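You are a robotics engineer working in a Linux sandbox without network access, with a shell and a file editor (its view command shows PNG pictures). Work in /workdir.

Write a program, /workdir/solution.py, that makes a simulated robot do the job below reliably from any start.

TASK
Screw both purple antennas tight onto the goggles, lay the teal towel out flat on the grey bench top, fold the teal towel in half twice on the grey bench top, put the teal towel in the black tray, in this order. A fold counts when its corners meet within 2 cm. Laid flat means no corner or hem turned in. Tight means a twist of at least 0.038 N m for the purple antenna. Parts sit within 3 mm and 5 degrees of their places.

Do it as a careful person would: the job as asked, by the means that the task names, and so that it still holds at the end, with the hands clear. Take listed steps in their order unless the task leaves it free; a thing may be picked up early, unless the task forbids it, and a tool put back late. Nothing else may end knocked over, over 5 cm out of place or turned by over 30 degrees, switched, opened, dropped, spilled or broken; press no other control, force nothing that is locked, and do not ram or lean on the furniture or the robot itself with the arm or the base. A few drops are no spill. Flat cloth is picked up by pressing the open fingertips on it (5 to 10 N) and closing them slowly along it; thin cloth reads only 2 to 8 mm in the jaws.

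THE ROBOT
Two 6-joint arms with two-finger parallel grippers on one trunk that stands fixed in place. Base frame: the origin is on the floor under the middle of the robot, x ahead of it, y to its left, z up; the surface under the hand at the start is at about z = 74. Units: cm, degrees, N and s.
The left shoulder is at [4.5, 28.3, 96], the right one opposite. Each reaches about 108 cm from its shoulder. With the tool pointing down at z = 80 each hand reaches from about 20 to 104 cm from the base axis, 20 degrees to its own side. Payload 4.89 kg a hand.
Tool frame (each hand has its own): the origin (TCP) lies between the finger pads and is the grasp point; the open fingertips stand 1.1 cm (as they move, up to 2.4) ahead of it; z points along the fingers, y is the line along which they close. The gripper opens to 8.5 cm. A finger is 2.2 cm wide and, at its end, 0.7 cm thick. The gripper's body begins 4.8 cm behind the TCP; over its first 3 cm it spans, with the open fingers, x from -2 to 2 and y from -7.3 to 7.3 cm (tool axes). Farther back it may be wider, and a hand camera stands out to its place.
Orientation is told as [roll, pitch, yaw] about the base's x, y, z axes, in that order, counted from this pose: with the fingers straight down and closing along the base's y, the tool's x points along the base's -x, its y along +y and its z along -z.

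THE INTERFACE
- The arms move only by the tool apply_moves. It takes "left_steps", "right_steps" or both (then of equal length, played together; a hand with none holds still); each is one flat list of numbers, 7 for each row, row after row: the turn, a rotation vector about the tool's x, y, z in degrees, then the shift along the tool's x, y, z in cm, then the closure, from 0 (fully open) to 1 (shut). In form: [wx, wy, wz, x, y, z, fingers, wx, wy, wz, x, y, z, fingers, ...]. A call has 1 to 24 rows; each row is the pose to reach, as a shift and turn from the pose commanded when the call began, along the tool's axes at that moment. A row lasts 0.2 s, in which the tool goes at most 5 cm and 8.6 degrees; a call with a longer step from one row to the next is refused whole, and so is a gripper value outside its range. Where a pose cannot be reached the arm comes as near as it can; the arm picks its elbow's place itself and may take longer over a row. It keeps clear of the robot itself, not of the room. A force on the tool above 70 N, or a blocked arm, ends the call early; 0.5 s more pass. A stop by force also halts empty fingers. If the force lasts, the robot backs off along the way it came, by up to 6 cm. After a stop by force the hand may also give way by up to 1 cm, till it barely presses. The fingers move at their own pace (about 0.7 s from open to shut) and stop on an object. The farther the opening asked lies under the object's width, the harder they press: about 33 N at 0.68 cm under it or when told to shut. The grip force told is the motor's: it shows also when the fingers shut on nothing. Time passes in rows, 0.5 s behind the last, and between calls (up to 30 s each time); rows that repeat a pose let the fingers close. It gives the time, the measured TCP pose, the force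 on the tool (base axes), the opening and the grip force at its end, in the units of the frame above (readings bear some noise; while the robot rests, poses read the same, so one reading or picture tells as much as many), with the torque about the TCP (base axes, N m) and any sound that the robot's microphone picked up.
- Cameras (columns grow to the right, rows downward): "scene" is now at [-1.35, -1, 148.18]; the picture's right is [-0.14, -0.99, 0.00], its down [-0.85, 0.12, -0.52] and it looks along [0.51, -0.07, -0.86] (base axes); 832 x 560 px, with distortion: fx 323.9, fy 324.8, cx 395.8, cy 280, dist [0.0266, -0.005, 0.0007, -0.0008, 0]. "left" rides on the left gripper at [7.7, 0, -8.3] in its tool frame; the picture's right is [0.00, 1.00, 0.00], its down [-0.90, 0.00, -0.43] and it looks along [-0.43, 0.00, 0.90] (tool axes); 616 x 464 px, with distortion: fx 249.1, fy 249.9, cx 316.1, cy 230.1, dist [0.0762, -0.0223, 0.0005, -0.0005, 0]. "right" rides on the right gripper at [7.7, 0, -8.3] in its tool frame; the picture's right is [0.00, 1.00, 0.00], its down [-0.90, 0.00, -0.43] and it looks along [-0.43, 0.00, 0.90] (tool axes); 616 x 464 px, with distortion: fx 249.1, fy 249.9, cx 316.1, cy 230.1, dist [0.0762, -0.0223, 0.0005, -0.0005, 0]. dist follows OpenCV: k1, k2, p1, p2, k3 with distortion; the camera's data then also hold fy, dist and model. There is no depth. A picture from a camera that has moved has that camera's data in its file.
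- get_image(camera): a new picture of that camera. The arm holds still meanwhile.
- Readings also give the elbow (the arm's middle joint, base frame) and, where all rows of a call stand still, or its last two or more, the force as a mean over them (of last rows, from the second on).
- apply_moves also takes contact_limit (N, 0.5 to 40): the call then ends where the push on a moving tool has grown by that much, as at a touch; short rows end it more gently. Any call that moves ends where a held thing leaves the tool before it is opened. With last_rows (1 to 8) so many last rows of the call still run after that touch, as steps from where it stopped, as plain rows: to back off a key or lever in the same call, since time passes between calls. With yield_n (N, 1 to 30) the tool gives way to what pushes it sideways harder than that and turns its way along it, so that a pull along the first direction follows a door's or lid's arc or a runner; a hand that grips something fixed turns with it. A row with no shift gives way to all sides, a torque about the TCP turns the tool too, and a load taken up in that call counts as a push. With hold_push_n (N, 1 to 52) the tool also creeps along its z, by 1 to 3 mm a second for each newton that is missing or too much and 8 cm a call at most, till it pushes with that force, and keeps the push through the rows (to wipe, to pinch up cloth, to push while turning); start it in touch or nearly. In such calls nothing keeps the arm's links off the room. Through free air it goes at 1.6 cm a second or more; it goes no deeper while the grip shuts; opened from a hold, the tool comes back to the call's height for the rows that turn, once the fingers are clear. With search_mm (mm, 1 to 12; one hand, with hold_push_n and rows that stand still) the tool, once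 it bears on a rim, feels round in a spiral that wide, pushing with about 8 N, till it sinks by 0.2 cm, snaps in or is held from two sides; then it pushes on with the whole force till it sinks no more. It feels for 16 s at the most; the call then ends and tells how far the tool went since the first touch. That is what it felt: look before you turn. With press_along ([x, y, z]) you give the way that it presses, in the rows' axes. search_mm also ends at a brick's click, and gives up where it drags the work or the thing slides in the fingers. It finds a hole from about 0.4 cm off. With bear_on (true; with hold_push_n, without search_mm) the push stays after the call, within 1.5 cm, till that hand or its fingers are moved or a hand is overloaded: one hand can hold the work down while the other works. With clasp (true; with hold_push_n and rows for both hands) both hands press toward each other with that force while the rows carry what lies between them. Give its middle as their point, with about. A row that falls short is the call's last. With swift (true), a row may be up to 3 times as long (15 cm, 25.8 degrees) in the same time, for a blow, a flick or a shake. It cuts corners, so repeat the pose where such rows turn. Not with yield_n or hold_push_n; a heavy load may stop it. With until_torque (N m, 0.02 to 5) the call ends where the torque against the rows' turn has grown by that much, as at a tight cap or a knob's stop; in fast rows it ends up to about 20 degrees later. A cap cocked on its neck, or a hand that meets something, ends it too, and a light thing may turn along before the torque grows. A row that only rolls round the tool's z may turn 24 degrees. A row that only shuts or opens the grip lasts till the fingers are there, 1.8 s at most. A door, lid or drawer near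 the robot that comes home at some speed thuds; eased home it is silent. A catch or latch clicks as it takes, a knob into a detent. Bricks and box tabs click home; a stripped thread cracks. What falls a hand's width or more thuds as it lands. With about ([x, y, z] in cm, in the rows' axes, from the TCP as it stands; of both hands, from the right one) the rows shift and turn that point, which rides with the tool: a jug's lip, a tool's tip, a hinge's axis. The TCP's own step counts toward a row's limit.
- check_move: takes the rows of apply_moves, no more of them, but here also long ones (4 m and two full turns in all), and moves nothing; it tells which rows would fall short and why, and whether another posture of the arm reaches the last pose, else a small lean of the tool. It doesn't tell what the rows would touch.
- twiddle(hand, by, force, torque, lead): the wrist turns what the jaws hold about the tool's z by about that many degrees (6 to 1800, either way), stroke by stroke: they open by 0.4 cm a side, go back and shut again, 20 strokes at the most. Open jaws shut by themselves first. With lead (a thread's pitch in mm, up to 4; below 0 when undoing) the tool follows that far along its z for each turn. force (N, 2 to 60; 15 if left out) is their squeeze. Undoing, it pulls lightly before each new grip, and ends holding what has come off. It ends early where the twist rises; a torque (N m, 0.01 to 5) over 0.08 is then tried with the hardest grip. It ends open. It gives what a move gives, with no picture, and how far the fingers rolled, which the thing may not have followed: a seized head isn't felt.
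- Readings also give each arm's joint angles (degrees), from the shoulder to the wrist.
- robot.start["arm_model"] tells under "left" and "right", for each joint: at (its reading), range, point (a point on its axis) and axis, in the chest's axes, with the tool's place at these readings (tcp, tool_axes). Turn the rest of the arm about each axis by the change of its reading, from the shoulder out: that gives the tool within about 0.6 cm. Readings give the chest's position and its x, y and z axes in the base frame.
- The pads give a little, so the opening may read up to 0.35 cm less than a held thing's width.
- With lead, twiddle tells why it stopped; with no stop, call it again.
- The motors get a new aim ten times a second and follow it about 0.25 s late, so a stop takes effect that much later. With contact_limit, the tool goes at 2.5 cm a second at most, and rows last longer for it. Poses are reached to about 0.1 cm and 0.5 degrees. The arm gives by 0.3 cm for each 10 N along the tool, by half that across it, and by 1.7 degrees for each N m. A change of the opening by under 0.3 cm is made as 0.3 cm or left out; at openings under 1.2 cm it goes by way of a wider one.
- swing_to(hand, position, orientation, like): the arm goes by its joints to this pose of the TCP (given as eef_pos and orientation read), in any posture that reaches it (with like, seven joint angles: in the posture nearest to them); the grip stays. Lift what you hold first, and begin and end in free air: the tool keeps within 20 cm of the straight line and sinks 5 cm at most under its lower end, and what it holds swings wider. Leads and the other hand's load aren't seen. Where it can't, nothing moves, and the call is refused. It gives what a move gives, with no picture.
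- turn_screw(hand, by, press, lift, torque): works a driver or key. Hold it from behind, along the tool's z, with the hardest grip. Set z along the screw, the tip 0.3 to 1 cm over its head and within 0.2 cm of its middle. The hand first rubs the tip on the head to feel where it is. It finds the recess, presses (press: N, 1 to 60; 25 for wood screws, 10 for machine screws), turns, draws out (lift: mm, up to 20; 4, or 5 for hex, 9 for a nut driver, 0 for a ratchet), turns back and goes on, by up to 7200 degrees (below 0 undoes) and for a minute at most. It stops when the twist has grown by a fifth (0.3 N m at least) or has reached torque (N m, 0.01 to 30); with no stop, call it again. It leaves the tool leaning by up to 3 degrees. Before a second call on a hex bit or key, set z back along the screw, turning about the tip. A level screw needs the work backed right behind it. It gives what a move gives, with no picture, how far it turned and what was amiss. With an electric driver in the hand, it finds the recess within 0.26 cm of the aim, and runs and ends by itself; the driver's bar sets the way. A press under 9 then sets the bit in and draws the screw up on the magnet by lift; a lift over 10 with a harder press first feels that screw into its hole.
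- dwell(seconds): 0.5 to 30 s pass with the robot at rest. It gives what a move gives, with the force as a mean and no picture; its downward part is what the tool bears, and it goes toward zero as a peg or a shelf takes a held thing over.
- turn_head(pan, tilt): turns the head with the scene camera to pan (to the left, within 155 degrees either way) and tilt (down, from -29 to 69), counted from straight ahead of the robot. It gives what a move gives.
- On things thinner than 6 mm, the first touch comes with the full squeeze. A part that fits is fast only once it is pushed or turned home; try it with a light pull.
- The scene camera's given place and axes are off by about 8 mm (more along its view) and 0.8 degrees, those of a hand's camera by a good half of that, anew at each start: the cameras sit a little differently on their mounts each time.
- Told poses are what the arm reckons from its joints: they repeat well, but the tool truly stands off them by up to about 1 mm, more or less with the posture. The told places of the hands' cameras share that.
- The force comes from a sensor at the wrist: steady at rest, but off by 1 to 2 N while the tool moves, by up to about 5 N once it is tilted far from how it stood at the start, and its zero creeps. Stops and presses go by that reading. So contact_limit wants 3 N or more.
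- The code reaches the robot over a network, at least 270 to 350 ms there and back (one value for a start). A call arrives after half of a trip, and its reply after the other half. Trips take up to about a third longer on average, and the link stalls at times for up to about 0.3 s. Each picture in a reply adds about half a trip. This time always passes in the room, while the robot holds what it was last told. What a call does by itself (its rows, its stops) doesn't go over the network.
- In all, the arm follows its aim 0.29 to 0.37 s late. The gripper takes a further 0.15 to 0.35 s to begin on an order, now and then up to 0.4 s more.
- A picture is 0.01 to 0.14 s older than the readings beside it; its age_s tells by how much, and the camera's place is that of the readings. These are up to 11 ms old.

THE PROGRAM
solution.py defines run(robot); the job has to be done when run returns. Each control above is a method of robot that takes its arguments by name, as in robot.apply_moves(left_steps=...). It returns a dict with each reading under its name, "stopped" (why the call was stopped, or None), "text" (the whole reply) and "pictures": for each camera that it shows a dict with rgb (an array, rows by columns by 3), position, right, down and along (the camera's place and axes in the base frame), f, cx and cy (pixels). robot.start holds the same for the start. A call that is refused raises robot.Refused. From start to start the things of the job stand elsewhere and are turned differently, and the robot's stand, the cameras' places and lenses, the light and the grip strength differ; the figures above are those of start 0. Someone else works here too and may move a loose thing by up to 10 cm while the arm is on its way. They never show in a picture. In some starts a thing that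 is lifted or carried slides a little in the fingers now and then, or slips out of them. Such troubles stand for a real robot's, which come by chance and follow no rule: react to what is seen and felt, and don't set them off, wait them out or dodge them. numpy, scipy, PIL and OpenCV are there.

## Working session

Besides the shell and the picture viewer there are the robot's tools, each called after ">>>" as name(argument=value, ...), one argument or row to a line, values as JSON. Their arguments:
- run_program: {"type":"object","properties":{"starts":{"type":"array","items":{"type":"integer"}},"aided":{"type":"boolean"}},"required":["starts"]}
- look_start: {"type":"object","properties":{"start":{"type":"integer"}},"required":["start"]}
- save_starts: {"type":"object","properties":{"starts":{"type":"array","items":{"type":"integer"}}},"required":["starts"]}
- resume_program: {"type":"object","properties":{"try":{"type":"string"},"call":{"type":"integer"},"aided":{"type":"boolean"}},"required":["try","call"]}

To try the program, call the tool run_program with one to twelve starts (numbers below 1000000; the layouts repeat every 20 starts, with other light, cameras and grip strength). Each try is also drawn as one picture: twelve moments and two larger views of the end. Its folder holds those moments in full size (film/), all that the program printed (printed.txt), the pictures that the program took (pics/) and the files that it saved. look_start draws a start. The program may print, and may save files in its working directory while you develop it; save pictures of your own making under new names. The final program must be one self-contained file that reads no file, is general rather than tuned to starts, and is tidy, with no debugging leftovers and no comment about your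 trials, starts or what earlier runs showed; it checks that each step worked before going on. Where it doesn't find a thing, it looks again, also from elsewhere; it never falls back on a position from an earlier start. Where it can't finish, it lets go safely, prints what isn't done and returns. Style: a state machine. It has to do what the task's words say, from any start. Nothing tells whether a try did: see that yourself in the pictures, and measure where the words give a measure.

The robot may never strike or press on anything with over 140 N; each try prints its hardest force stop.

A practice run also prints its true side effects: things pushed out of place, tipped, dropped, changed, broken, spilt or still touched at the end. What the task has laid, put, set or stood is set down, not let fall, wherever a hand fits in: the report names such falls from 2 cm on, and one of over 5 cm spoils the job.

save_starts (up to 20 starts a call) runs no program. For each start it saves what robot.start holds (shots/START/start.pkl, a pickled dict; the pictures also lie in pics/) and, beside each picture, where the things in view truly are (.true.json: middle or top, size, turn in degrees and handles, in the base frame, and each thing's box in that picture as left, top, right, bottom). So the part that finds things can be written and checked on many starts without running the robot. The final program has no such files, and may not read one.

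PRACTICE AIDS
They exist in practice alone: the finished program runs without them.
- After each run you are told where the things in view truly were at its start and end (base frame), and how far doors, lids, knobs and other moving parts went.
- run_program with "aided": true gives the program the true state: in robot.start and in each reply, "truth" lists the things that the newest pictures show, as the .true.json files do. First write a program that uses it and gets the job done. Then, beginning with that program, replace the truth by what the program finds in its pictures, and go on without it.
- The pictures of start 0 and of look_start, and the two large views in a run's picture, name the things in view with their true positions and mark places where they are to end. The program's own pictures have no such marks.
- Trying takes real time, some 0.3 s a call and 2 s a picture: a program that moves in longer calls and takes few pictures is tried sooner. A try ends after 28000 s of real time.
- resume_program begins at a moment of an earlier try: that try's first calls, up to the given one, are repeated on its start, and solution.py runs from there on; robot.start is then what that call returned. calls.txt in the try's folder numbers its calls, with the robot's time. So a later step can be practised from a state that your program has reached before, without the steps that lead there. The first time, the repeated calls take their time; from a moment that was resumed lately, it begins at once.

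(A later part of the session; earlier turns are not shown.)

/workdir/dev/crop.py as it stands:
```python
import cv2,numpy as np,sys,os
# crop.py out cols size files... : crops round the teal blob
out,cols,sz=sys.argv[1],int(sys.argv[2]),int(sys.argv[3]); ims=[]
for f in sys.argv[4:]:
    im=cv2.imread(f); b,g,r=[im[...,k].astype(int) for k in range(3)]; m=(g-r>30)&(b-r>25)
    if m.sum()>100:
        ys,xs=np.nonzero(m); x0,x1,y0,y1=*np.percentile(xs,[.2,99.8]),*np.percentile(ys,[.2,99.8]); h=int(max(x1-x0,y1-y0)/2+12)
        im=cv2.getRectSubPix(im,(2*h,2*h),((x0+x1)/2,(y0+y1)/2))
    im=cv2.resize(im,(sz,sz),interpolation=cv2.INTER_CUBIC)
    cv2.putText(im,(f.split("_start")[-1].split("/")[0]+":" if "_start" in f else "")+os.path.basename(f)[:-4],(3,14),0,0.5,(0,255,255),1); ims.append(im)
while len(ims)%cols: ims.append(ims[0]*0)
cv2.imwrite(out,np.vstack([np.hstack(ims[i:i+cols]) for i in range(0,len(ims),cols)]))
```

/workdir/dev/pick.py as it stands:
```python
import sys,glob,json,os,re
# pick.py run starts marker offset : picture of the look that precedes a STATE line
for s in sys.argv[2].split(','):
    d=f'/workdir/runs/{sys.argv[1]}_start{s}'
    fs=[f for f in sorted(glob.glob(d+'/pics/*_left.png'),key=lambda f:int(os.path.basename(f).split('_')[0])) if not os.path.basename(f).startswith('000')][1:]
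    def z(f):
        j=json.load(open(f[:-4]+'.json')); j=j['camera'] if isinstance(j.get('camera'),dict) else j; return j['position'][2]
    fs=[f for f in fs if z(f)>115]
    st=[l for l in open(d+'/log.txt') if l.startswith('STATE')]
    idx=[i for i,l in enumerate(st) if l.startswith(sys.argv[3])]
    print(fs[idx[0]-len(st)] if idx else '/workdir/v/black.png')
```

>>> run_program(
  starts=[3,10,11,13,15,16,17,9,1,0,7,6],
  aided=true,
)

```text
start 3: the program ran to its end; ended at 344 s after 156 calls; force stops 0; side effects: none; picture: runs/038_start3/film.png
truly, at the start (base frame, cm): video goggles middle [45.1, -24.2, 76.6], turned 64.0 degrees; purple antenna middle [64.5, -30.9, 74.8], turned -63.0 degrees; purple antenna middle [68.3, -25.8, 74.8], turned 150.0 degrees; teal towel middle [61.2, -1.1, 76.6], its own corners [[60.4, 1.2, 74.3], [52.7, -9.6, 74.7], [68.4, -9.6, 74.8], [55.0, 10.9, 76.0]], 23% lying open; grey bench top top [64.9, 16.0, 74.0], turned -90.0 degrees; black tray top [48.9, -51.8, 74.4], turned -90.0 degrees; antenna holder middle [58.9, -29.0, 74.9], turned -90.0 degrees; black tray middle [48.9, -51.8, 75.7], turned -90.0 degrees
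truly, at the end (base frame, cm): video goggles middle [45.1, -24.2, 76.6], turned 64.0 degrees; purple antenna middle [64.5, -30.9, 74.8], turned -63.0 degrees; purple antenna middle [68.3, -25.8, 74.8], turned 150.0 degrees; teal towel middle [47.0, -48.9, 76.4], its own corners [[59.5, -54.6, 77.8], [48.1, -36.4, 74.6], [57.7, -57.8, 75.0], [59.2, -59.0, 75.0]], 30% lying open; grey bench top top [64.9, 16.0, 74.0], turned -90.0 degrees; black tray top [48.9, -51.8, 74.4], turned -90.0 degrees; black tray middle [48.9, -51.8, 75.7], turned -90.0 degrees; antenna holder middle [58.9, -29.0, 74.9], turned -90.0 degrees; folded orange t-shirt middle [49.3, 78.2, 77.1], turned -89.0 degrees; folded orange t-shirt middle [50.2, 78.7, 75.0], turned -91.0 degrees
done 0

start 10: the program ran to its end; ended at 176 s after 86 calls; force stops 0; side effects: pit towel is still touched; picture: runs/038_start10/film.png
truly, at the start (base frame, cm): video goggles middle [47.6, -18.3, 76.6], turned -73.0 degrees; purple antenna middle [70.5, -28.8, 74.8], turned 92.0 degrees; purple antenna middle [62.9, -32.0, 74.8], turned -2.0 degrees; teal towel middle [59.3, 8.0, 76.6], its own corners [[56.9, 11.1, 74.3], [52.6, -2.2, 74.7], [64.9, 13.5, 74.4], [52.4, 19.3, 74.3]], 25% lying open; grey bench top top [69.9, 21.0, 74.0], turned -90.0 degrees; black tray top [53.9, -46.8, 74.4], turned -90.0 degrees; antenna holder middle [63.9, -24.0, 74.9], turned -90.0 degrees; black tray middle [53.9, -46.8, 75.7], turned -90.0 degrees
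truly, at the end (base frame, cm): video goggles middle [47.6, -18.3, 76.6], turned -73.0 degrees; teal towel middle [59.9, 19.8, 75.6], its own corners [[52.3, 5.8, 74.8], [49.3, 35.0, 74.5], [48.5, 32.6, 74.3], [54.4, 3.8, 75.0]], 44% lying open; grey bench top top [69.9, 21.0, 74.0], turned -90.0 degrees
setback 1 a move was stopped: stopped in row 5 (le

start 11: the program ran to its end; ended at 281 s after 133 calls; force stops 1, the hardest at 70 N; side effects: none; picture: runs/038_start11/film.png
truly, at the start (base frame, cm): video goggles middle [46.4, -28.5, 76.6], turned -39.0 degrees; purple antenna middle [67.4, -41.8, 74.8], turned 39.0 degrees; purple antenna middle [60.3, -33.3, 74.8], turned 178.0 degrees; teal towel middle [56.3, -2.4, 76.4], its own corners [[55.4, 1.5, 74.3], [49.9, -11.6, 74.5], [63.7, -10.6, 77.6], [49.2, 11.2, 74.3]], 25% lying open; grey bench top top [69.9, 11.0, 74.0], turned -90.0 degrees; black tray top [53.9, -56.8, 74.4], turned -90.0 degrees; antenna holder middle [63.9, -34.0, 74.9], turned -90.0 degrees; black tray middle [53.9, -56.8, 75.7], turned -90.0 degrees
truly, at the end (base frame, cm): video goggles middle [46.4, -28.5, 76.6], turned -39.0 degrees; purple antenna middle [67.4, -41.8, 74.8], turned 39.0 degrees; purple antenna middle [60.3, -33.3, 74.8], turned 178.0 degrees; teal towel middle [53.6, -55.5, 76.3], its own corners [[63.5, -63.9, 77.0], [62.6, -61.8, 75.2], [58.8, -64.1, 74.7], [63.8, -62.6, 77.1]], 24% lying open; grey bench top top [69.9, 11.0, 74.0], turned -90.0 degrees; black tray top [53.9, -56.8, 74.4], turned -90.0 degrees; black tray middle [53.9, -56.8, 75.7], turned -90.0 degrees; antenna holder middle [63.9, -34.0, 74.9], turned -90.0 degrees; folded orange t-shirt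 middle [54.4, 73.2, 77.1], turned -89.0 degrees; folded orange t-shirt middle [55.2, 73.7, 75.0], turned -91.0 degrees
done 2

start 13: the program ran to its end; ended at 291 s after 133 calls; force stops 1, the hardest at 70 N; side effects: none; picture: runs/038_start13/film.png
truly, at the start (base frame, cm): video goggles middle [43.9, -18.8, 76.6], turned 122.0 degrees; purple antenna middle [66.5, -29.8, 74.8], turned 18.0 degrees; purple antenna middle [67.0, -21.3, 74.8], turned 93.0 degrees; teal towel middle [55.8, 8.0, 76.5], its own corners [[54.5, 11.2, 74.3], [48.4, -1.1, 74.6], [63.2, -0.5, 75.5], [49.0, 21.0, 74.3]], 25% lying open; grey bench top top [64.9, 21.0, 74.0], turned -90.0 degrees; black tray top [48.9, -46.8, 74.4], turned -90.0 degrees; antenna holder middle [58.9, -24.0, 74.9], turned -90.0 degrees; black tray middle [48.9, -46.8, 75.7], turned -90.0 degrees
truly, at the end (base frame, cm): video goggles middle [43.9, -18.8, 76.6], turned 122.0 degrees; purple antenna middle [66.5, -29.8, 74.8], turned 18.0 degrees; purple antenna middle [67.0, -21.3, 74.8], turned 93.0 degrees; teal towel middle [49.9, -44.7, 76.3], its own corners [[48.2, -40.8, 76.0], [59.1, -53.8, 76.7], [58.8, -53.9, 74.7], [57.1, -54.1, 77.3]], 24% lying open; grey bench top top [64.9, 21.0, 74.0], turned -90.0 degrees; black tray top [48.9, -46.8, 74.4], turned -90.0 degrees; black tray middle [48.9, -46.8, 75.7], turned -90.0 degrees; antenna holder middle [58.9, -24.0, 74.9], turned -90.0 degrees; folded orange t-shirt middle [49.4, 83.2, 77.1], turned -89.0 degrees
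done 3

start 15: the program ran to its end; ended at 335 s after 147 calls; force stops 0; side effects: none; picture: runs/038_start15/film.png
truly, at the start (base frame, cm): video goggles middle [31.9, -14.1, 76.6], turned 59.0 degrees; purple antenna middle [37.7, -31.7, 74.8], turned -1.0 degrees; purple antenna middle [30.6, -32.5, 74.8], turned 91.0 degrees; teal towel middle [50.1, 7.8, 76.4], its own corners [[48.9, 10.1, 74.3], [41.2, -0.4, 74.9], [56.9, -1.1, 77.0], [43.2, 17.7, 74.3]], 25% lying open; grey bench top top [54.9, 21.0, 74.0], turned -90.0 degrees; black tray top [38.9, -46.8, 74.4], turned -90.0 degrees; antenna holder middle [48.9, -24.0, 74.9], turned -90.0 degrees; black tray middle [38.9, -46.8, 75.7], turned -90.0 degrees
truly, at the end (base frame, cm): video goggles middle [31.9, -14.1, 76.6], turned 59.0 degrees; purple antenna middle [37.7, -31.7, 74.8], turned -1.0 degrees; purple antenna middle [30.6, -32.5, 74.8], turned 91.0 degrees; teal towel middle [40.6, -45.1, 75.9], its own corners [[48.7, -55.1, 76.7], [48.2, -54.5, 75.5], [48.6, -54.0, 75.1], [49.7, -53.2, 77.0]], 25% lying open; grey bench top top [54.9, 21.0, 74.0], turned -90.0 degrees; black tray top [38.9, -46.8, 74.4], turned -90.0 degrees; black tray middle [38.9, -46.8, 75.7], turned -90.0 degrees; antenna holder middle [48.9, -24.0, 74.9], turned -90.0 degrees; folded orange t-shirt middle [39.3, 83.2, 77.1], turned -89.0 degrees; folded orange t-shirt middle [40.2, 83.7, 75.0], turned -91.0 degrees
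done 4

start 16: the program ran to its end; ended at 242 s after 116 calls; force stops 2, the hardest at 70 N; side effects: none; picture: runs/038_start16/film.png
truly, at the start (base frame, cm): video goggles middle [39.0, -25.7, 76.6], turned 105.0 degrees; purple antenna middle [56.0, -24.4, 74.8], turned -120.0 degrees; purple antenna middle [48.7, -41.6, 74.8], turned 94.0 degrees; teal towel middle [45.8, -9.3, 76.7], its own corners [[45.2, -7.4, 74.3], [36.9, -17.2, 74.8], [54.7, -9.9, 76.0], [40.6, 4.2, 74.3]], 23% lying open; grey bench top top [59.9, 11.0, 74.0], turned -90.0 degrees; black tray top [43.9, -56.8, 74.4], turned -90.0 degrees; black tray middle [43.9, -56.8, 75.7], turned -90.0 degrees; antenna holder middle [53.9, -34.0, 74.9], turned -90.0 degrees
truly, at the end (base frame, cm): video goggles middle [39.0, -25.7, 76.6], turned 105.0 degrees; purple antenna middle [56.0, -24.4, 74.8], turned -120.0 degrees; purple antenna middle [48.7, -41.6, 74.8], turned 94.0 degrees; teal towel middle [45.4, -54.8, 76.4], its own corners [[53.7, -64.8, 78.1], [52.2, -63.9, 77.0], [52.3, -63.8, 76.0], [53.8, -62.6, 78.9]], 23% lying open; grey bench top top [59.9, 11.0, 74.0], turned -90.0 degrees; black tray top [43.9, -56.8, 74.4], turned -90.0 degrees; black tray middle [43.9, -56.8, 75.7], turned -90.0 degrees; folded orange t-shirt middle [44.3, 73.2, 77.1], turned -89.0 degrees; antenna holder middle [53.9, -34.0, 74.9], turned -90.0 degrees; folded orange t-shirt middle [45.2, 73.7, 75.0], turned -91.0 degrees
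done 5

start 17: the program ran to its end; ended at 268 s after 132 calls; force stops 1, the hardest at 70 N; side effects: none; picture: runs/038_start17/film.png
truly, at the start (base frame, cm): video goggles middle [35.4, -25.6, 76.6], turned 1.0 degrees; purple antenna middle [46.6, -14.6, 74.8], turned 60.0 degrees; purple antenna middle [57.6, -21.0, 74.8], turned 7.0 degrees; teal towel middle [53.0, -1.1, 76.6], its own corners [[52.4, 1.2, 74.3], [44.0, -9.0, 74.7], [60.8, -0.2, 75.3], [49.3, 14.2, 74.3]], 25% lying open; grey bench top top [59.9, 21.0, 74.0], turned -90.0 degrees; black tray top [43.9, -46.8, 74.4], turned -90.0 degrees; antenna holder middle [53.9, -24.0, 74.9], turned -90.0 degrees; black tray middle [43.9, -46.8, 75.7], turned -90.0 degrees
truly, at the end (base frame, cm): video goggles middle [35.4, -25.6, 76.6], turned 1.0 degrees; purple antenna middle [46.6, -14.6, 74.8], turned 60.0 degrees; purple antenna middle [57.6, -21.0, 74.8], turned 7.0 degrees; teal towel middle [41.3, -44.3, 76.8], its own corners [[53.9, -52.9, 77.3], [52.8, -52.7, 75.7], [52.5, -52.3, 75.2], [39.7, -32.6, 77.5]], 24% lying open; grey bench top top [59.9, 21.0, 74.0], turned -90.0 degrees; black tray middle [43.9, -46.8, 75.7], turned -90.0 degrees; antenna holder middle [53.9, -24.0, 74.9], turned -90.0 degrees; folded orange t-shirt middle [44.3, 83.2, 77.1], turned -89.0 degrees; folded orange t-shirt middle [45.2, 83.7, 75.0], turned -91.0 degrees
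done 6

start 9: the program ran to its end; ended at 351 s after 169 calls; force stops 0; side effects: none; picture: runs/038_start9/film.png
truly, at the start (base frame, cm): video goggles middle [41.3, -12.8, 76.6], turned 125.0 degrees; purple antenna middle [65.5, -11.7, 74.8], turned -101.0 degrees; purple antenna middle [65.2, -23.1, 74.8], turned -47.0 degrees; teal towel middle [59.8, 7.8, 76.5], its own corners [[59.6, 10.8, 74.3], [50.8, 0.2, 74.6], [67.2, 10.9, 75.0], [56.1, 22.1, 74.3]], 24% lying open; grey bench top top [64.9, 26.0, 74.0], turned -90.0 degrees; black tray top [48.9, -41.8, 74.4], turned -90.0 degrees; antenna holder middle [58.9, -19.0, 74.9], turned -90.0 degrees; black tray middle [48.9, -41.8, 75.7], turned -90.0 degrees
truly, at the end (base frame, cm): video goggles middle [41.3, -12.8, 76.6], turned 125.0 degrees; purple antenna middle [65.5, -11.7, 74.8], turned -101.0 degrees; purple antenna middle [65.2, -23.1, 74.8], turned -47.0 degrees; teal towel middle [53.2, 26.0, 74.4], its own corners [[68.5, 5.6, 76.9], [42.4, 3.5, 74.3], [37.5, 47.0, 74.3], [67.2, 47.6, 74.7]], 93% lying open; grey bench top top [64.9, 26.0, 74.0], turned -90.0 degrees; antenna holder middle [58.9, -19.0, 74.9], turned -90.0 degrees; orange club t-shirt middle [82.8, 87.0, 77.5], its own corners (two of the hem, then the upper outer ends) [[74.7, 87.4, 74.2], [82.3, 89.3, 74.1], [84.4, 77.2, 74.1], [76.7, 94.3, 74.3]], the middle of its top edge [91.9, 81.7, 74.2], 17% lying open
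slow

start 1: the program ran to its end; ended at 330 s after 148 calls; force stops 0; side effects: none; picture: runs/038_start1/film.png
truly, at the start (base frame, cm): video goggles middle [41.7, -35.2, 76.6], turned 88.0 degrees; purple antenna middle [50.4, -43.4, 74.8], turned 168.0 degrees; purple antenna middle [33.3, -27.5, 74.8], turned -95.0 degrees; teal towel middle [51.1, -10.5, 76.5], its own corners [[49.5, -8.0, 74.3], [43.7, -19.6, 74.9], [57.8, -6.9, 74.3], [43.0, 0.7, 74.3]], 24% lying open; grey bench top top [59.9, 11.0, 74.0], turned -90.0 degrees; black tray top [43.9, -56.8, 74.4], turned -90.0 degrees; antenna holder middle [53.9, -34.0, 74.9], turned -90.0 degrees; black tray middle [43.9, -56.8, 75.7], turned -90.0 degrees
truly, at the end (base frame, cm): video goggles middle [41.7, -35.2, 76.6], turned 88.0 degrees; purple antenna middle [50.4, -43.4, 74.8], turned 168.0 degrees; purple antenna middle [33.3, -27.5, 74.8], turned -95.0 degrees; teal towel middle [43.2, -55.3, 76.3], its own corners [[56.1, -61.4, 77.1], [41.9, -48.4, 74.7], [54.4, -62.3, 75.1], [55.7, -63.7, 75.6]], 26% lying open; grey bench top top [59.9, 11.0, 74.0], turned -90.0 degrees; black tray top [43.9, -56.8, 74.4], turned -90.0 degrees; black tray middle [43.9, -56.8, 75.7], turned -90.0 degrees; folded orange t-shirt middle [44.3, 73.2, 77.1], turned -89.0 degrees; antenna holder middle [53.9, -34.0, 74.9], turned -90.0 degrees; folded orange t-shirt middle [45.2, 73.7, 75.0], turned -91.0 degrees
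done 8

start 0: the program ran to its end; ended at 235 s after 111 calls; force stops 0; side effects: none; picture: runs/038_start0/film.png
truly, at the start (base frame, cm): video goggles middle [31.5, -10.3, 76.6], turned 123.0 degrees; purple antenna middle [56.8, -22.8, 74.8], turned 45.0 degrees; purple antenna middle [51.7, -28.4, 74.8], turned 152.0 degrees; teal towel middle [47.5, 4.2, 76.1], its own corners [[45.8, 6.1, 74.3], [38.9, -5.5, 74.7], [64.9, 5.4, 74.3], [40.1, 15.3, 75.2]], 32% lying open; grey bench top top [54.9, 26.0, 74.0], turned -90.0 degrees; black tray top [38.9, -41.8, 74.4], turned -90.0 degrees; antenna holder middle [48.9, -19.0, 74.9], turned -90.0 degrees; black tray middle [38.9, -41.8, 75.7], turned -90.0 degrees
truly, at the end (base frame, cm): video goggles middle [31.5, -10.3, 76.6], turned 123.0 degrees; purple antenna middle [56.8, -22.8, 74.8], turned 45.0 degrees; purple antenna middle [51.7, -28.5, 74.8], turned 152.0 degrees; teal towel middle [37.2, -37.4, 76.6], its own corners [[47.8, -45.9, 76.1], [47.3, -46.9, 74.7], [49.4, -45.9, 78.5], [42.0, -29.8, 77.8]], 28% lying open; grey bench top top [54.9, 26.0, 74.0], turned -90.0 degrees; black tray top [38.9, -41.8, 74.4], turned -90.0 degrees; black tray middle [38.9, -41.8, 75.7], turned -90.0 degrees; antenna holder middle [48.9, -19.0, 74.9], turned -90.0 degrees
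done 9

start 7: the program ran to its end; ended at 291 s after 135 calls; force stops 1, the hardest at 70 N; side effects: none; picture: runs/038_start7/film.png
truly, at the start (base frame, cm): video goggles middle [40.3, -16.4, 76.6], turned -66.0 degrees; purple antenna middle [61.2, -15.4, 74.8], turned -148.0 degrees; purple antenna middle [63.6, -30.1, 74.8], turned 36.0 degrees; teal towel middle [56.4, -2.0, 76.4], its own corners [[54.9, 0.9, 74.3], [48.9, -10.9, 75.0], [63.9, -0.2, 74.3], [48.6, 9.6, 74.3]], 24% lying open; grey bench top top [64.9, 21.0, 74.0], turned -90.0 degrees; black tray top [48.9, -46.8, 74.4], turned -90.0 degrees; antenna holder middle [58.9, -24.0, 74.9], turned -90.0 degrees; black tray middle [48.9, -46.8, 75.7], turned -90.0 degrees
truly, at the end (base frame, cm): video goggles middle [40.3, -16.4, 76.6], turned -66.0 degrees; purple antenna middle [61.2, -15.4, 74.8], turned -148.0 degrees; purple antenna middle [63.6, -30.1, 74.8], turned 36.0 degrees; teal towel middle [49.3, -45.4, 76.3], its own corners [[58.6, -54.5, 76.6], [58.3, -53.3, 74.7], [55.7, -54.8, 74.7], [59.8, -51.8, 76.3]], 23% lying open; grey bench top top [64.9, 21.0, 74.0], turned -90.0 degrees; black tray top [48.9, -46.8, 74.4], turned -90.0 degrees; black tray middle [48.9, -46.8, 75.7], turned -90.0 degrees; antenna holder middle [58.9, -24.0, 74.9], turned -90.0 degrees; folded orange t-shirt middle [49.4, 83.2, 77.1], turned -89.0 degrees
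done 10

start 6: the program ran to its end; ended at 319 s after 148 calls; force stops 0; side effects: none; picture: runs/038_start6/film.png
truly, at the start (base frame, cm): video goggles middle [35.1, -13.2, 76.6], turned -1.0 degrees; purple antenna middle [56.4, -17.9, 74.8], turned -121.0 degrees; purple antenna middle [54.5, -13.9, 74.8], turned -132.0 degrees; teal towel middle [47.1, 2.4, 76.3], its own corners [[46.2, 4.3, 74.3], [39.3, -5.7, 74.6], [57.4, -4.8, 77.1], [40.4, 15.1, 74.3]], 24% lying open; grey bench top top [54.9, 26.0, 74.0], turned -90.0 degrees; black tray top [38.9, -41.8, 74.4], turned -90.0 degrees; antenna holder middle [48.9, -19.0, 74.9], turned -90.0 degrees; black tray middle [38.9, -41.8, 75.7], turned -90.0 degrees
truly, at the end (base frame, cm): video goggles middle [35.1, -13.2, 76.6], turned -1.0 degrees; purple antenna middle [56.4, -17.9, 74.8], turned -121.0 degrees; purple antenna middle [54.5, -13.9, 74.8], turned -132.0 degrees; teal towel middle [39.6, -40.4, 76.3], its own corners [[46.3, -47.5, 80.1], [45.5, -48.6, 75.3], [47.3, -49.8, 78.3], [48.9, -47.9, 78.8]], 23% lying open; grey bench top top [54.9, 26.0, 74.0], turned -90.0 degrees; black tray top [38.9, -41.8, 74.4], turned -90.0 degrees; black tray middle [38.9, -41.8, 75.7], turned -90.0 degrees; antenna holder middle [48.9, -19.0, 74.9], turned -90.0 degrees
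done 11
```

```bash
cd /workdir; for s in 3 10 11 13 15 16 17 1 0 7 6; do echo "== $s"; grep -E "^(variant|START|FOLD2|SGRIP|STOWED|FREE|SETBACK|PQ right . 4)" runs/038_start$s/log.txt | cut -c1-150 | sed 's/.r.: 10.9.*drag.: 0,//'; grep "  crease" runs/038_start$s/log.txt | tail -1; done;  python3 dev/crop.py v/a.png 5 320 $(python3 dev/pick.py 038 3,11,13,15,16,17,1,0,7,6 "STATE 2") $(for s in 3 11 13 15 16 17 1 0 7 6; do ls runs/038_start$s/pics/*_right.png | sort -t/ -k4 -n | tail -1; done)
```

```text
== 3
variant 0 { 'run': 21.2, 'depth': 3.3, 'swerve': 0} 37.0 -6.0422020512197
START C(0.1 -0.3 0.3) D(0.7 -0.0 1.7) B(-27.6 -0.6 1.3) A(-29.5 -0.4 0.3) max 30.2 (0.52, 76.3) F 0.4
FOLD2 C(-0.1 0.5 0.3) D(0.8 1.1 1.1) B(-0.2 -1.7 2.1) A(-1.9 -1.3 3.2) max 3.5 (0.27, 77.8) F 1.3
PQ right 0 4 {'right': 3.3} ang 90 w 0.72 along -1.1 lat 0.1 z -2.2 t 318.7
SGRIP C(-1.3 -0.3 2.4) D(-1.0 -0.2 2.5) B(-0.8 -1.9 4.6) A(-2.3 1.0 7.8) max 3.4 (0.24, 81.8) F 0.4
STOWED C(-20.9 14.7 0.6) D(-1.1 1.8 0.8) B(-0.5 0.4 2.2) A(-3.4 4.1 6.1) max 25.0 (0.29, 80.1) F 0.4
FREE C(-20.9 14.7 0.6) D(-1.2 2.0 1.0) B(-0.3 0.3 1.0) A(-4.7 0.7 3.8) max 25.2 (0.3, 78.9) F 0.4
  crease [-13.7, -13.3, -13.3]
== 10
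variant 1 { 'run': 21.2, 'depth': 4.2, 'swerve': 0} 39.2 0.1011368750383621
START C(-0.1 -0.7 0.3) D(2.2 -0.2 0.7) B(-26.1 -1.2 0.9) A(-29.8 -1.1 0.3) max 32.0 (0.52, 75.8) F 1.0
SETBACK a move was stopped: stopped in row 5 (left hand): the held thing left the tool; the commanded pose is now the measured one t 175.5 [51.84, 8.4
== 11
variant 2 { 'run': 21.2, 'depth': 5.0, 'swerve': 0} 39.2 -11.382814025575044
START C(0.1 -0.3 0.3) D(0.9 -0.0 0.8) B(-27.5 -0.2 1.1) A(-29.5 -0.4 0.6) max 30.4 (0.52, 75.9) F 0.5
FOLD2 C(0.1 0.5 0.3) D(0.9 0.9 0.8) B(1.9 1.1 3.2) A(-0.0 2.2 4.0) max 2.2 (0.28, 78.4) F 0.6
PQ right 0 4 {'right': 5.0} ang 90 w 1.25 along -2.8 lat -0.4 z 1.2 t 257.1
SGRIP C(0.6 1.2 1.2) D(1.8 1.7 3.1) B(2.4 0.7 6.2) A(1.0 1.6 6.1) max 1.9 (0.23, 81.4) F 1.1
STOWED C(-0.9 3.3 0.7) D(-1.3 2.1 1.5) B(-1.1 0.8 4.9) A(-2.0 1.4 4.9) max 2.5 (0.21, 80.2) F 1.1
FREE C(-0.2 4.8 0.7) D(-2.6 1.1 1.2) B(-0.6 0.1 3.0) A(-1.9 -0.1 3.1) max 5.2 (0.24, 79.3) F 1.3
  crease [-12.7, -12.8, -13.1]
== 13
variant 3 { 'run': 21.2, 'depth': 3.3, 'swerve': 4} 37.0 -0.8786897303598309
START C(0.1 -0.6 0.6) D(0.8 0.1 0.8) B(-27.9 0.3 1.3) A(-29.4 -0.6 0.3) max 30.2 (0.52, 76.1) F 0.8
FOLD2 C(0.1 -0.3 0.6) D(0.9 0.4 0.8) B(-10.5 13.7 1.4) A(0.6 1.4 2.3) max 17.6 (0.25, 78.2) F 1.3
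PQ right 0 4 {'right': 3.3} ang 90 w 0.88 along -1.4 lat -0.2 z 1.3 t 266.1
SGRIP C(0.1 -0.1 3.7) D(-0.2 0.3 5.0) B(-10.3 13.6 1.4) A(-1.0 1.3 6.1) max 17.3 (0.22, 80.4) F 1.0
STOWED C(0.0 1.0 2.0) D(-1.2 1.0 4.0) B(-12.6 12.2 2.1) A(-2.3 2.4 5.6) max 16.9 (0.22, 80.1) F 1.1
FREE C(-0.4 0.5 0.7) D(-0.5 0.2 2.7) B(-12.7 12.1 2.0) A(-0.1 2.2 3.3) max 17.0 (0.24, 79.9) F 0.7
  crease [-13.8, -14.0, -13.5]
== 15
variant 4 { 'run': 21.2, 'depth': 4.2, 'swerve': 4} 37.0 3.862596057043996
START C(0.2 -0.2 0.3) D(0.8 -0.0 0.9) B(-27.7 -0.5 0.9) A(-29.3 -0.4 0.4) max 30.1 (0.52, 75.6) F 1.3
FOLD2 C(0.3 0.3 0.3) D(0.9 0.4 0.8) B(1.7 0.6 2.7) A(-1.2 1.7 4.0) max 3.1 (0.27, 78.9) F 0.7
PQ right 0 4 {'right': 4.2} ang 90 w 1.55 along -2.0 lat 0.0 z 1.5 t 309.5
SGRIP C(0.8 0.5 3.8) D(1.0 0.8 4.4) B(2.2 1.3 5.5) A(0.1 1.5 6.5) max 2.1 (0.22, 80.8) F 1.1
STOWED C(-1.0 0.3 2.0) D(-1.0 0.5 2.6) B(0.1 1.1 3.9) A(-1.6 1.9 4.6) max 1.9 (0.21, 79.7) F 0.9
FREE C(-0.7 0.7 1.1) D(-0.2 1.1 1.5) B(0.4 0.6 2.7) A(-1.5 -0.4 3.0) max 2.1 (0.25, 78.1) F 1.0
  crease [-14.1, -14.0, -13.8]
== 16
variant 5 { 'run': 21.2, 'depth': 5.0, 'swerve': 4} 37.0 -7.253040526997236
START C(0.1 -0.3 0.3) D(0.7 -0.1 0.7) B(-27.6 -0.1 0.9) A(-29.4 -0.7 0.3) max 30.1 (0.51, 76.6) F 0.7
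FOLD2 C(0.2 0.7 0.3) D(0.8 1.1 0.6) B(0.8 -1.0 1.5) A(-1.9 0.6 2.9) max 3.1 (0.27, 78.6) F 0.6
PQ right 0 4 {'right': 5.0} ang 90 w 1.32 along -1.3 lat -0.5 z 1.2 t 217.9
SGRIP C(-0.5 0.4 4.3) D(-0.2 0.6 4.6) B(0.1 -1.1 5.7) A(-1.4 1.1 6.2) max 2.6 (0.23, 81.1) F 0.5
STOWED C(-1.5 1.9 2.6) D(-1.3 2.1 3.1) B(-1.2 0.8 4.6) A(-3.0 3.1 5.4) max 2.9 (0.2, 79.9) F 0.5
FREE C(-0.7 2.6 2.0) D(-0.6 2.7 3.0) B(0.3 1.1 4.1) A(-1.9 1.1 4.9) max 2.2 (0.23, 79.9) F 0.5
  crease [-14.3, -13.6, -14.1]
== 17
variant 6 { 'run': 20.2, 'depth': 3.3, 'swerve': 0} 37.0 -8.517119191866037
START C(0.0 -0.8 0.3) D(0.6 -1.3 0.9) B(-27.7 -1.7 0.9) A(-29.6 -1.1 0.4) max 30.2 (0.51, 76.2) F 0.5
FOLD2 C(0.2 0.2 0.3) D(0.6 -0.3 0.8) B(1.4 0.6 3.3) A(-2.0 0.6 4.0) max 3.4 (0.27, 78.0) F 0.5
PQ right 0 4 {'right': 3.3} ang 90 w 0.84 along -1.1 lat 0.1 z -1.0 t 242.7
SGRIP C(0.4 1.1 3.5) D(0.7 0.3 4.1) B(1.0 0.8 6.5) A(-2.9 1.5 8.0) max 4.0 (0.23, 82.0) F 0.4
STOWED C(-1.9 1.8 2.0) D(-1.7 1.2 2.2) B(-1.5 1.6 5.2) A(-22.1 13.7 3.2) max 23.9 (0.22, 80.8) F 0.6
FREE C(-1.9 1.8 1.2) D(-1.5 1.6 1.7) B(-1.3 0.5 3.3) A(-22.1 13.9 3.5) max 24.8 (0.24, 80.7) F 0.3
  crease [-14.1, -14.3, -14.9]
== 1
variant 8 { 'run': 20.2, 'depth': 5.0, 'swerve': 0} 37.0 -16.605238887635778
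START C(0.5 -0.3 0.4) D(0.7 -0.2 1.0) B(-27.5 -0.9 1.4) A(-29.4 -0.5 0.3) max 30.1 (0.52, 76.0) F 0.8
FOLD2 C(0.4 0.6 0.3) D(0.8 0.8 0.7) B(2.7 0.4 1.8) A(-0.7 1.1 3.5) max 3.5 (0.29, 77.5) F 1.9
PQ right 0 4 {'right': 5.0} ang 90 w 1.23 along -2.4 lat -0.5 z -0.0 t 305.6
SGRIP C(1.3 1.3 1.3) D(1.5 1.8 3.6) B(2.5 2.6 4.5) A(0.6 1.5 5.1) max 2.2 (0.23, 81.4) F 0.4
STOWED C(-17.1 12.0 0.8) D(-1.6 1.3 1.9) B(-0.2 1.7 2.6) A(-2.1 0.9 3.4) max 19.8 (0.24, 79.9) F 1.4
FREE C(-17.1 11.9 0.7) D(-2.5 0.2 1.1) B(-1.1 -1.0 1.6) A(-3.3 -1.5 3.1) max 20.6 (0.26, 79.8) F 0.8
  crease [-13.8, -13.9, -14.5]
== 0
variant 9 { 'run': 20.2, 'depth': 3.3, 'swerve': 4} 37.0 7.590941156007315
START C(0.2 -0.2 0.3) D(0.8 0.4 1.8) B(-27.7 -0.2 0.9) A(-29.8 -0.2 0.3) max 30.6 (0.52, 75.8) F 0.9
FOLD2 C(0.1 0.8 0.3) D(0.9 1.6 1.2) B(3.2 2.4 1.2) A(1.6 1.2 4.0) max 3.4 (0.29, 78.2) F 0.6
PQ right 0 4 {'right': 3.3} ang 90 w 0.79 along -0.5 lat -0.1 z -1.0 t 211.4
SGRIP C(-0.0 1.4 2.7) D(-0.0 1.1 4.0) B(1.0 0.5 3.1) A(1.1 0.4 6.5) max 1.6 (0.25, 81.7) F 0.5
STOWED C(-19.8 6.6 3.7) D(-2.3 1.9 2.3) B(-2.3 1.3 0.5) A(-2.2 2.1 5.4) max 18.3 (0.27, 80.1) F 0.4
FREE C(-19.7 6.6 3.8) D(-3.6 0.9 2.1) B(-2.6 1.4 0.7) A(-3.6 -0.7 4.5) max 17.9 (0.28, 80.0) F 0.5
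  crease [-12.6, -13.2, -13.5]
== 7
variant 10 { 'run': 20.2, 'depth': 4.2, 'swerve': 4} 37.0 1.8080408421142327
START C(0.1 -0.6 0.3) D(0.9 0.2 0.8) B(-27.5 -0.4 0.9) A(-29.2 -0.8 0.3) max 30.1 (0.52, 75.5) F 0.9
FOLD2 C(0.4 0.4 0.3) D(1.0 1.1 0.8) B(1.7 1.7 2.8) A(-1.8 1.2 3.6) max 3.5 (0.27, 78.8) F 1.2
PQ right 0 4 {'right': 4.2} ang 90 w 1.27 along -1.4 lat -0.5 z -1.4 t 266.5
SGRIP C(1.0 1.4 2.0) D(1.0 1.1 3.5) B(1.0 0.2 5.3) A(-0.4 1.8 3.6) max 2.1 (0.22, 81.1) F 0.4
STOWED C(-1.4 1.8 0.6) D(-1.6 1.2 1.6) B(-1.0 0.8 4.0) A(-2.1 1.4 2.0) max 1.3 (0.19, 80.1) F 0.5
FREE C(-0.1 3.7 0.7) D(-1.4 1.0 0.7) B(-0.2 0.8 2.6) A(-2.8 -0.6 2.3) max 5.1 (0.23, 79.2) F 0.5
  crease [-15.1, -15.4, -15.2]
== 6
variant 11 { 'run': 20.2, 'depth': 5.0, 'swerve': 4} 37.0 2.750383780047578
START C(0.1 -0.3 0.9) D(0.7 0.1 1.9) B(-27.6 -0.2 1.2) A(-29.5 -0.3 0.3) max 30.2 (0.51, 76.0) F 0.5
FOLD2 C(-0.1 0.5 0.7) D(0.8 1.2 1.1) B(-1.1 0.2 3.1) A(-1.1 3.7 2.2) max 3.5 (0.27, 78.5) F 0.9
PQ right 0 4 {'right': 5.0} ang 90 w 1.32 along -1.4 lat 0.6 z 1.3 t 294.6
SGRIP C(0.0 1.0 1.3) D(0.1 1.4 5.5) B(-1.8 0.4 5.5) A(-1.8 3.2 6.5) max 2.8 (0.22, 80.7) F 0.9
STOWED C(-0.8 2.9 1.0) D(0.1 1.2 4.3) B(-3.0 0.6 5.1) A(-2.6 3.3 5.5) max 3.4 (0.21, 79.7) F 0.8
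FREE C(-0.7 2.7 1.3) D(0.3 0.8 4.3) B(-1.8 -0.6 4.8) A(-1.9 2.1 6.1) max 3.5 (0.23, 80.1) F 0.7
  crease [-15.1, -14.9, -14.4]
```

View /workdir/v/a.png

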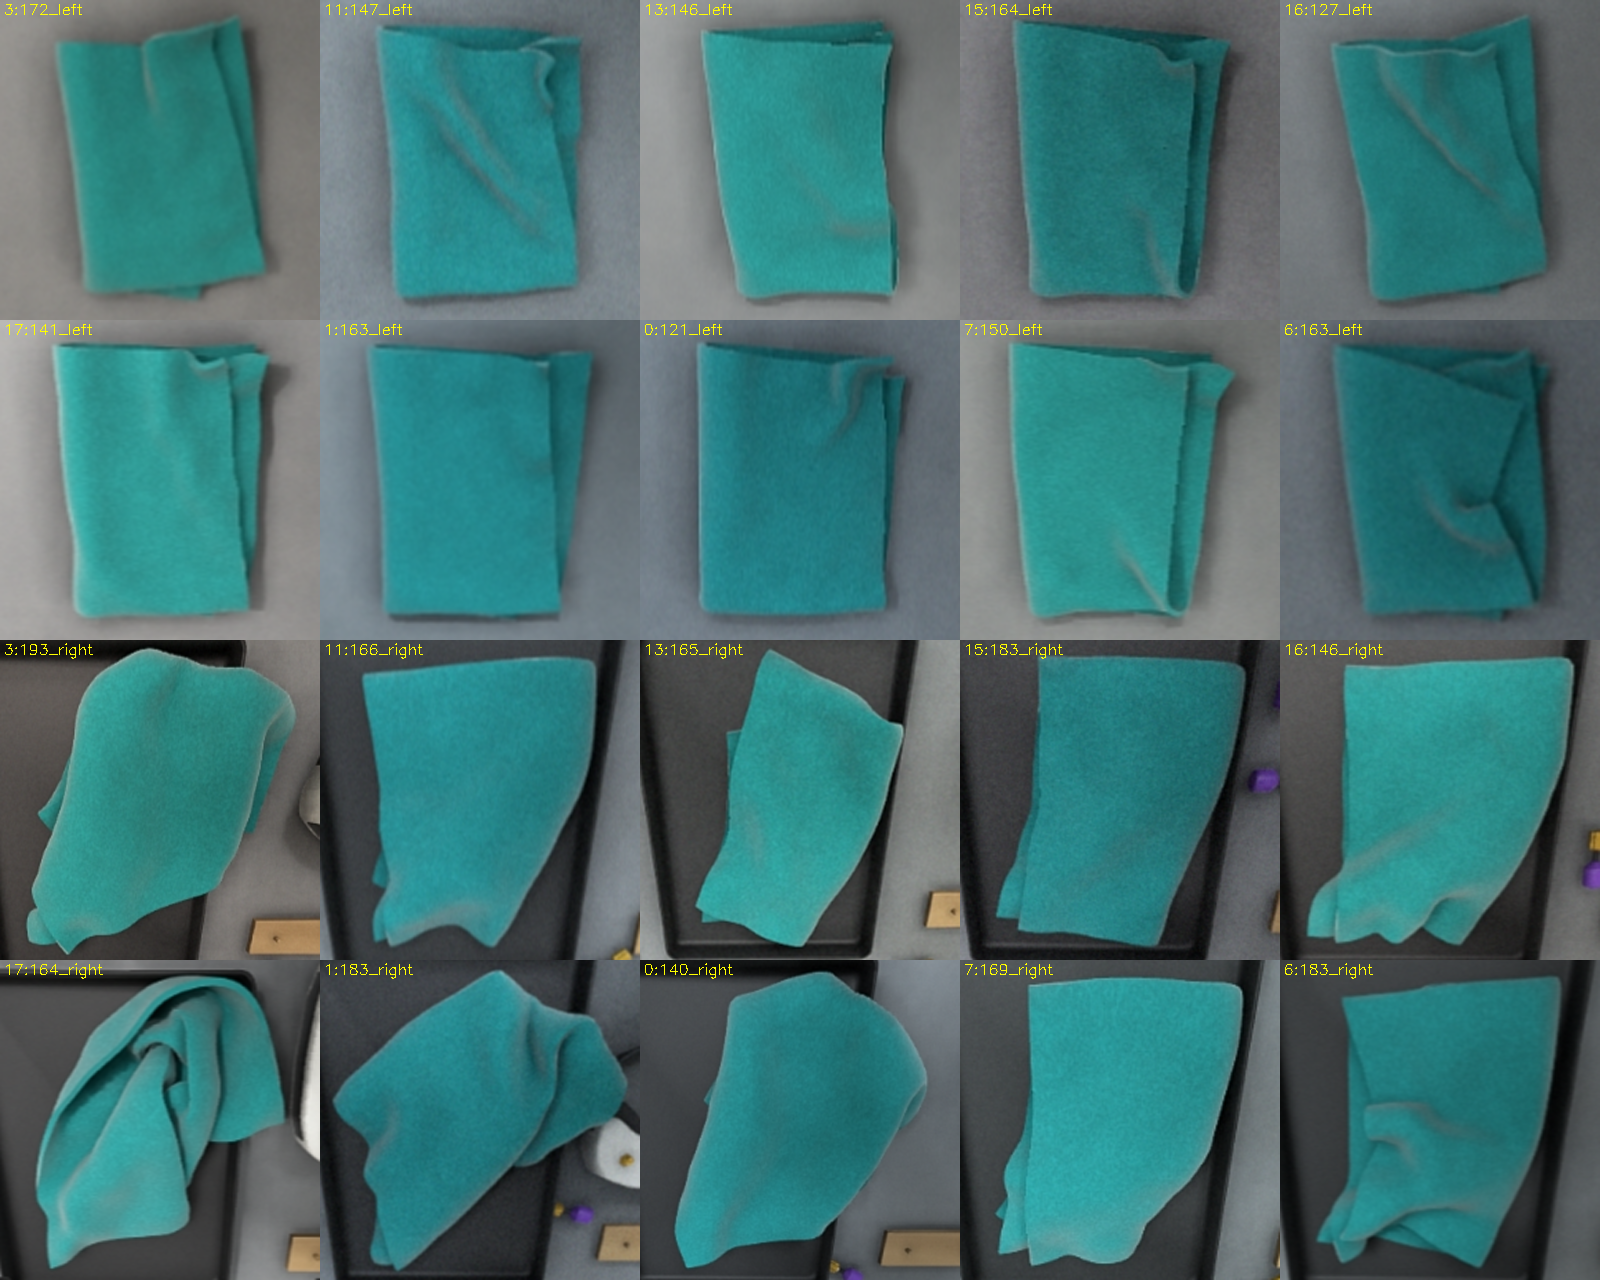

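```bash
cd /workdir; grep -n "TOWEL_SHORT, 1\|TOWEL_LONG, 2\|TOWEL_LONG, 1\|TOWEL_SHORT, 2\|W.fold\|halve(" dev/e*.py dev/f*.py | cut -c1-220; cat dev/e24.py | head -60
```

```text
dev/e10.py:14:            if stage == 1: oc = W.fold(f, TOWEL_SHORT, 2); stage = 2; continue
dev/e10.py:18:            if flat or (lays >= 2 and t.area > 1200): W.fold(f, TOWEL_LONG, 1); stage = 1; continue
dev/e11.py:23:            if stage == 1: oc = W.fold(f, TOWEL_SHORT, 2); stage = 2; continue
dev/e11.py:27:            if flat or (lays >= 2 and t.area > 1200): W.fold(f, TOWEL_LONG, 1); stage = 1; continue
dev/e12.py:19:            if stage == 1: oc = W.fold(f, TOWEL_SHORT, 2); stage = 2; continue
dev/e12.py:23:            if flat or (lays >= 2 and t.area > 1200): W.fold(f, TOWEL_LONG, 1); stage = 1; continue
dev/e14.py:14:            if stage == 1: oc = W.fold_again(f); stage = 2; continue
dev/e14.py:18:            if flat or (lays >= 2 and t.area > 1200): W.fold_once(f); stage = 1; continue
dev/e16.py:14:            if stage == 1: oc = W.fold_again(f); stage = 2; continue
dev/e16.py:18:            if flat or (lays >= 2 and t.area > 1200): W.fold_once(f); stage = 1; continue
dev/e19.py:21:                oc = W.fold_again(f); stage = 2; place = oc + (10, -7); continue
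dev/e19.py:24:            if t.lies_flat() or (lays >= 3 and t.area > 1200): W.fold_once(f); stage = 1; place = np.array([60, site.right + 12]); continue
dev/e21.py:19:            if stage == 1: place = W.fold(f, TOWEL_SHORT, 2); stage = 2; continue
dev/e21.py:22:            if t.lies_flat() or (lays >= 3 and t.area > 1200): place = W.fold(f, TOWEL_LONG, 1); stage = 1; continue
dev/e22.py:62:            if stage == 1: place = W.fold(f, TOWEL_SHORT, 2); stage = 2; continue
dev/e22.py:71:            if t.lies_flat() or (lays >= 3 and t.area > 1200): place = W.fold(f, TOWEL_LONG, 1); stage = 1; continue
dev/e23.py:22:def halve(W, t, length, hi):
dev/e23.py:94:            if t.lies_flat() or (lays >= 3 and t.area > 1200): place = halve(W, t, P["first"], P["hi"]); stage = 1; continue
dev/e24.py:22:def halve(W, t, length, hi):
dev/e24.py:124:                place, near = drape(W, t, TOWEL_SHORT, 2, P["bite"], RIGHT if P["plan"] == "M" else LEFT); stage = 2; continue
dev/e24.py:133:                place = halve(W, t, TOWEL_LONG, 80) if P["plan"] == "M" else drape(W, t, TOWEL_LONG, 1, 0.6, LEFT)[0]; stage = 1; continue
dev/e9.py:12:            if stage == 1: oc = W.fold(f, TOWEL_SHORT, 2); stage = 2; continue
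dev/e9.py:16:            if flat or (lays >= 2 and t.area > 1200): W.fold(f, TOWEL_LONG, 1); stage = 1; continue
def recover(A, W):
    hs = [h for h in HANDS if W.holds(h)]
    if hs: A.play(A.paths({h: A.upright(h, at(A.aim[h].position, 79), A.yaw(h), 0) for h in hs}, 3))
    A.jaws(dict.fromkeys(HANDS, 5)); A.play(A.paths({h: A.aim[h].but(at(A.aim[h].position, max(95, A.aim[h].position[2]))) for h in HANDS}, 4))
def tips_of(t):
    f = t.frame(); cs = [corner_of(f, k) for k in range(4)]
    for c in cs: c.tip = t.corner_near(c, 5.0).tip
    return cs
def hem_middle(t, a, b):
    along = unit(b - a); inward = heading(azimuth(along) + 90); mid = (a + b) / 2
    u, v = (t.ring - mid) @ along, (t.ring - mid) @ inward; m = (np.abs(u) < 7) & (np.abs(v) < 4.5)
    slope, gap = np.polyfit(u[m], v[m], 1)
    return mid + gap * inward, azimuth(inward) + np.degrees(np.arctan(slope))
def lay(W, ends, way, yaws, stations):
    A = W.arms
    def pose(h, run, rise, lean):
        ax = attitude(yaws[h], lean, way); return Pose(at(ends[h] + run * heading(way), 74 + rise) - TIP_SHUT * ax[:, 2], ax, 0)
    A.move({h: pose(h, *stations[0]) for h in ends}, step=3.5); W.confirm(ends); W.rep("  lean")
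    A.move({h: [pose(h, *s) for s in stations[1:]] for h in ends}, step=2.5); W.confirm(ends); W.rep("LAID")
    A.jaws(dict.fromkeys(ends, 3.0), rows=3)
    A.move({h: [A.aim[h].but(shift=-4.0 * A.aim[h].axes[:, 2]), W.shut_at(h, A.aim[h].position, 14.0, yaws[h]).but(opening=3.0)] for h in ends}, step=2.5)
def halve(W, t, length, hi):
    A, site = W.arms, W.site; tips = np.array([c.tip for c in tips_of(t)])
    ks = [k for k in range(4) if abs(sides_of(tips)[k] - length) < 5]
    mids = [hem_middle(t, tips[k], tips[(k + 1) % 4]) for k in ks]
    mids = [(m + 1.8 * heading(a), a) for m, a in mids]
    if length == TOWEL_LONG:
        (near, an), (far, af) = sorted(mids, key=lambda m: m[0][0])
        if A.reaches(RIGHT, at(far, 87.0)): places, yaws = {LEFT: near, RIGHT: far}, {LEFT: an, RIGHT: af}
        else: places, yaws = {LEFT: far, RIGHT: near}, {LEFT: af + 180, RIGHT: an}
    else:
        (r, ar), (l, al) = sorted(mids, key=lambda m: m[0][1]); places, yaws = {LEFT: l, RIGHT: r}, {LEFT: al + 180, RIGHT: ar + 180}
    axes = {h: attitude(yaws[h]) for h in HANDS}
    W.rep = rep = Rep2(A, 1); rep("START", (places[LEFT] + places[RIGHT]) / 2)
    c = corners_now(A)[:, :2]; tm = [(a + b) / 2 for a, b in zip(c, np.roll(c, -1, axis=0))]
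    log("  off-centre", [round(float(min((places[h] - m for m in tm), key=norm) @ heading(yaws[h] + 90)), 2) for h in HANDS], np.round(list(yaws.values())))
    W.gather(W.press(places, axes, JAW_MAX, CLOTH), axes, JAW_MAX); log("  widths", [A.width(h) for h in HANDS]); W.confirm(HANDS); W.link_hands()
    middle, line, span = W.line(); hang = length / 2 - 3.0
    end = np.array([W.FOLD_X, max(site.right + span / 2 + 1.8, 12.0 if length == TOWEL_LONG else 0.0)])
    W.carry([(middle[:2], hang + 4, line), (end + (12, 0), hang + 5, 90)]); rep("HANG")
    stations = [(26, hang + 3, hi), (18, 13, hi), (10, 7, min(hi, 62)), (0, 2.0, 45)] if length == TOWEL_LONG else [(20, hang + 3, hi), (14, 9.5, min(hi, 72)), (7, 5, min(hi, 58)), (0, 2.0, 45)]
    lay(W, {h: end + (0, SIDE[h] * span / 2) for h in HANDS}, 0.0, {h: 90 + W.yaws[h] for h in HANDS}, stations); rep("FOLD1")
    return end + (length / 4, 0)

class Rep3:
    def __init__(s, A, held_y=None):
        c = corners_now(A); s.A = A; i = np.argsort(c[:, 1]); s.order = sorted(i[:2], key=lambda k: c[k, 2]) + sorted(i[2:], key=lambda k: -c[k, 2])
    def __call__(s, name, origin=None):
        c = corners_now(s.A); o = c[:, :2].mean(axis=0) if origin is None else origin
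        log(name, " ".join("%s(%.1f %.1f %.1f)" % (n, *(c[i, :2] - o), c[i, 2] - 74) for n, i in zip(("3i", "4o", "1o", "2i"), s.order)), "m%.1f" % spatial.distance.pdist(c[:, :2]).max(), tw(s.A)[1:])
def drape(W, t, length, layers, bite, lead):
    A, site = W.arms, W.site; frame = t.frame(); k = right_end(frame, length); ahead = np.array([1.0, 0.0]); s = length / TOWEL_LONG
    corners = {LEFT: corner_of(frame, k), RIGHT: corner_of(frame, k + 1)}; width = sides_of(frame)[k]
    start = np.array([max(site.front - 0.5, 37.0 if layers == 1 else 41.0), max(site.right - 3.0, 1.0) + TOWEL_SHORT / 2])
    W.rep = rep = Rep2(A, 1) if layers == 1 else Rep3(A); rep("START")
    turning = wrap(90.0 - azimuth(corners[LEFT].tip - corners[RIGHT].tip)); yaws = {}
    for h, c in corners.items():
        later = start + (0.0, SIDE[h] * width / 2); yaws[h] = azimuth(c.inward)
        if abs(A.wrist_turn(h, later, yaws[h] + turning)) > 110: yaws[h] = A.easier_yaw(h, c.tip, yaws[h], later, turning)
    corners = W.pinch(corners, yaws, layers, bite); W.link_hands(); rep("GRIP", corners[lead].tip)
```

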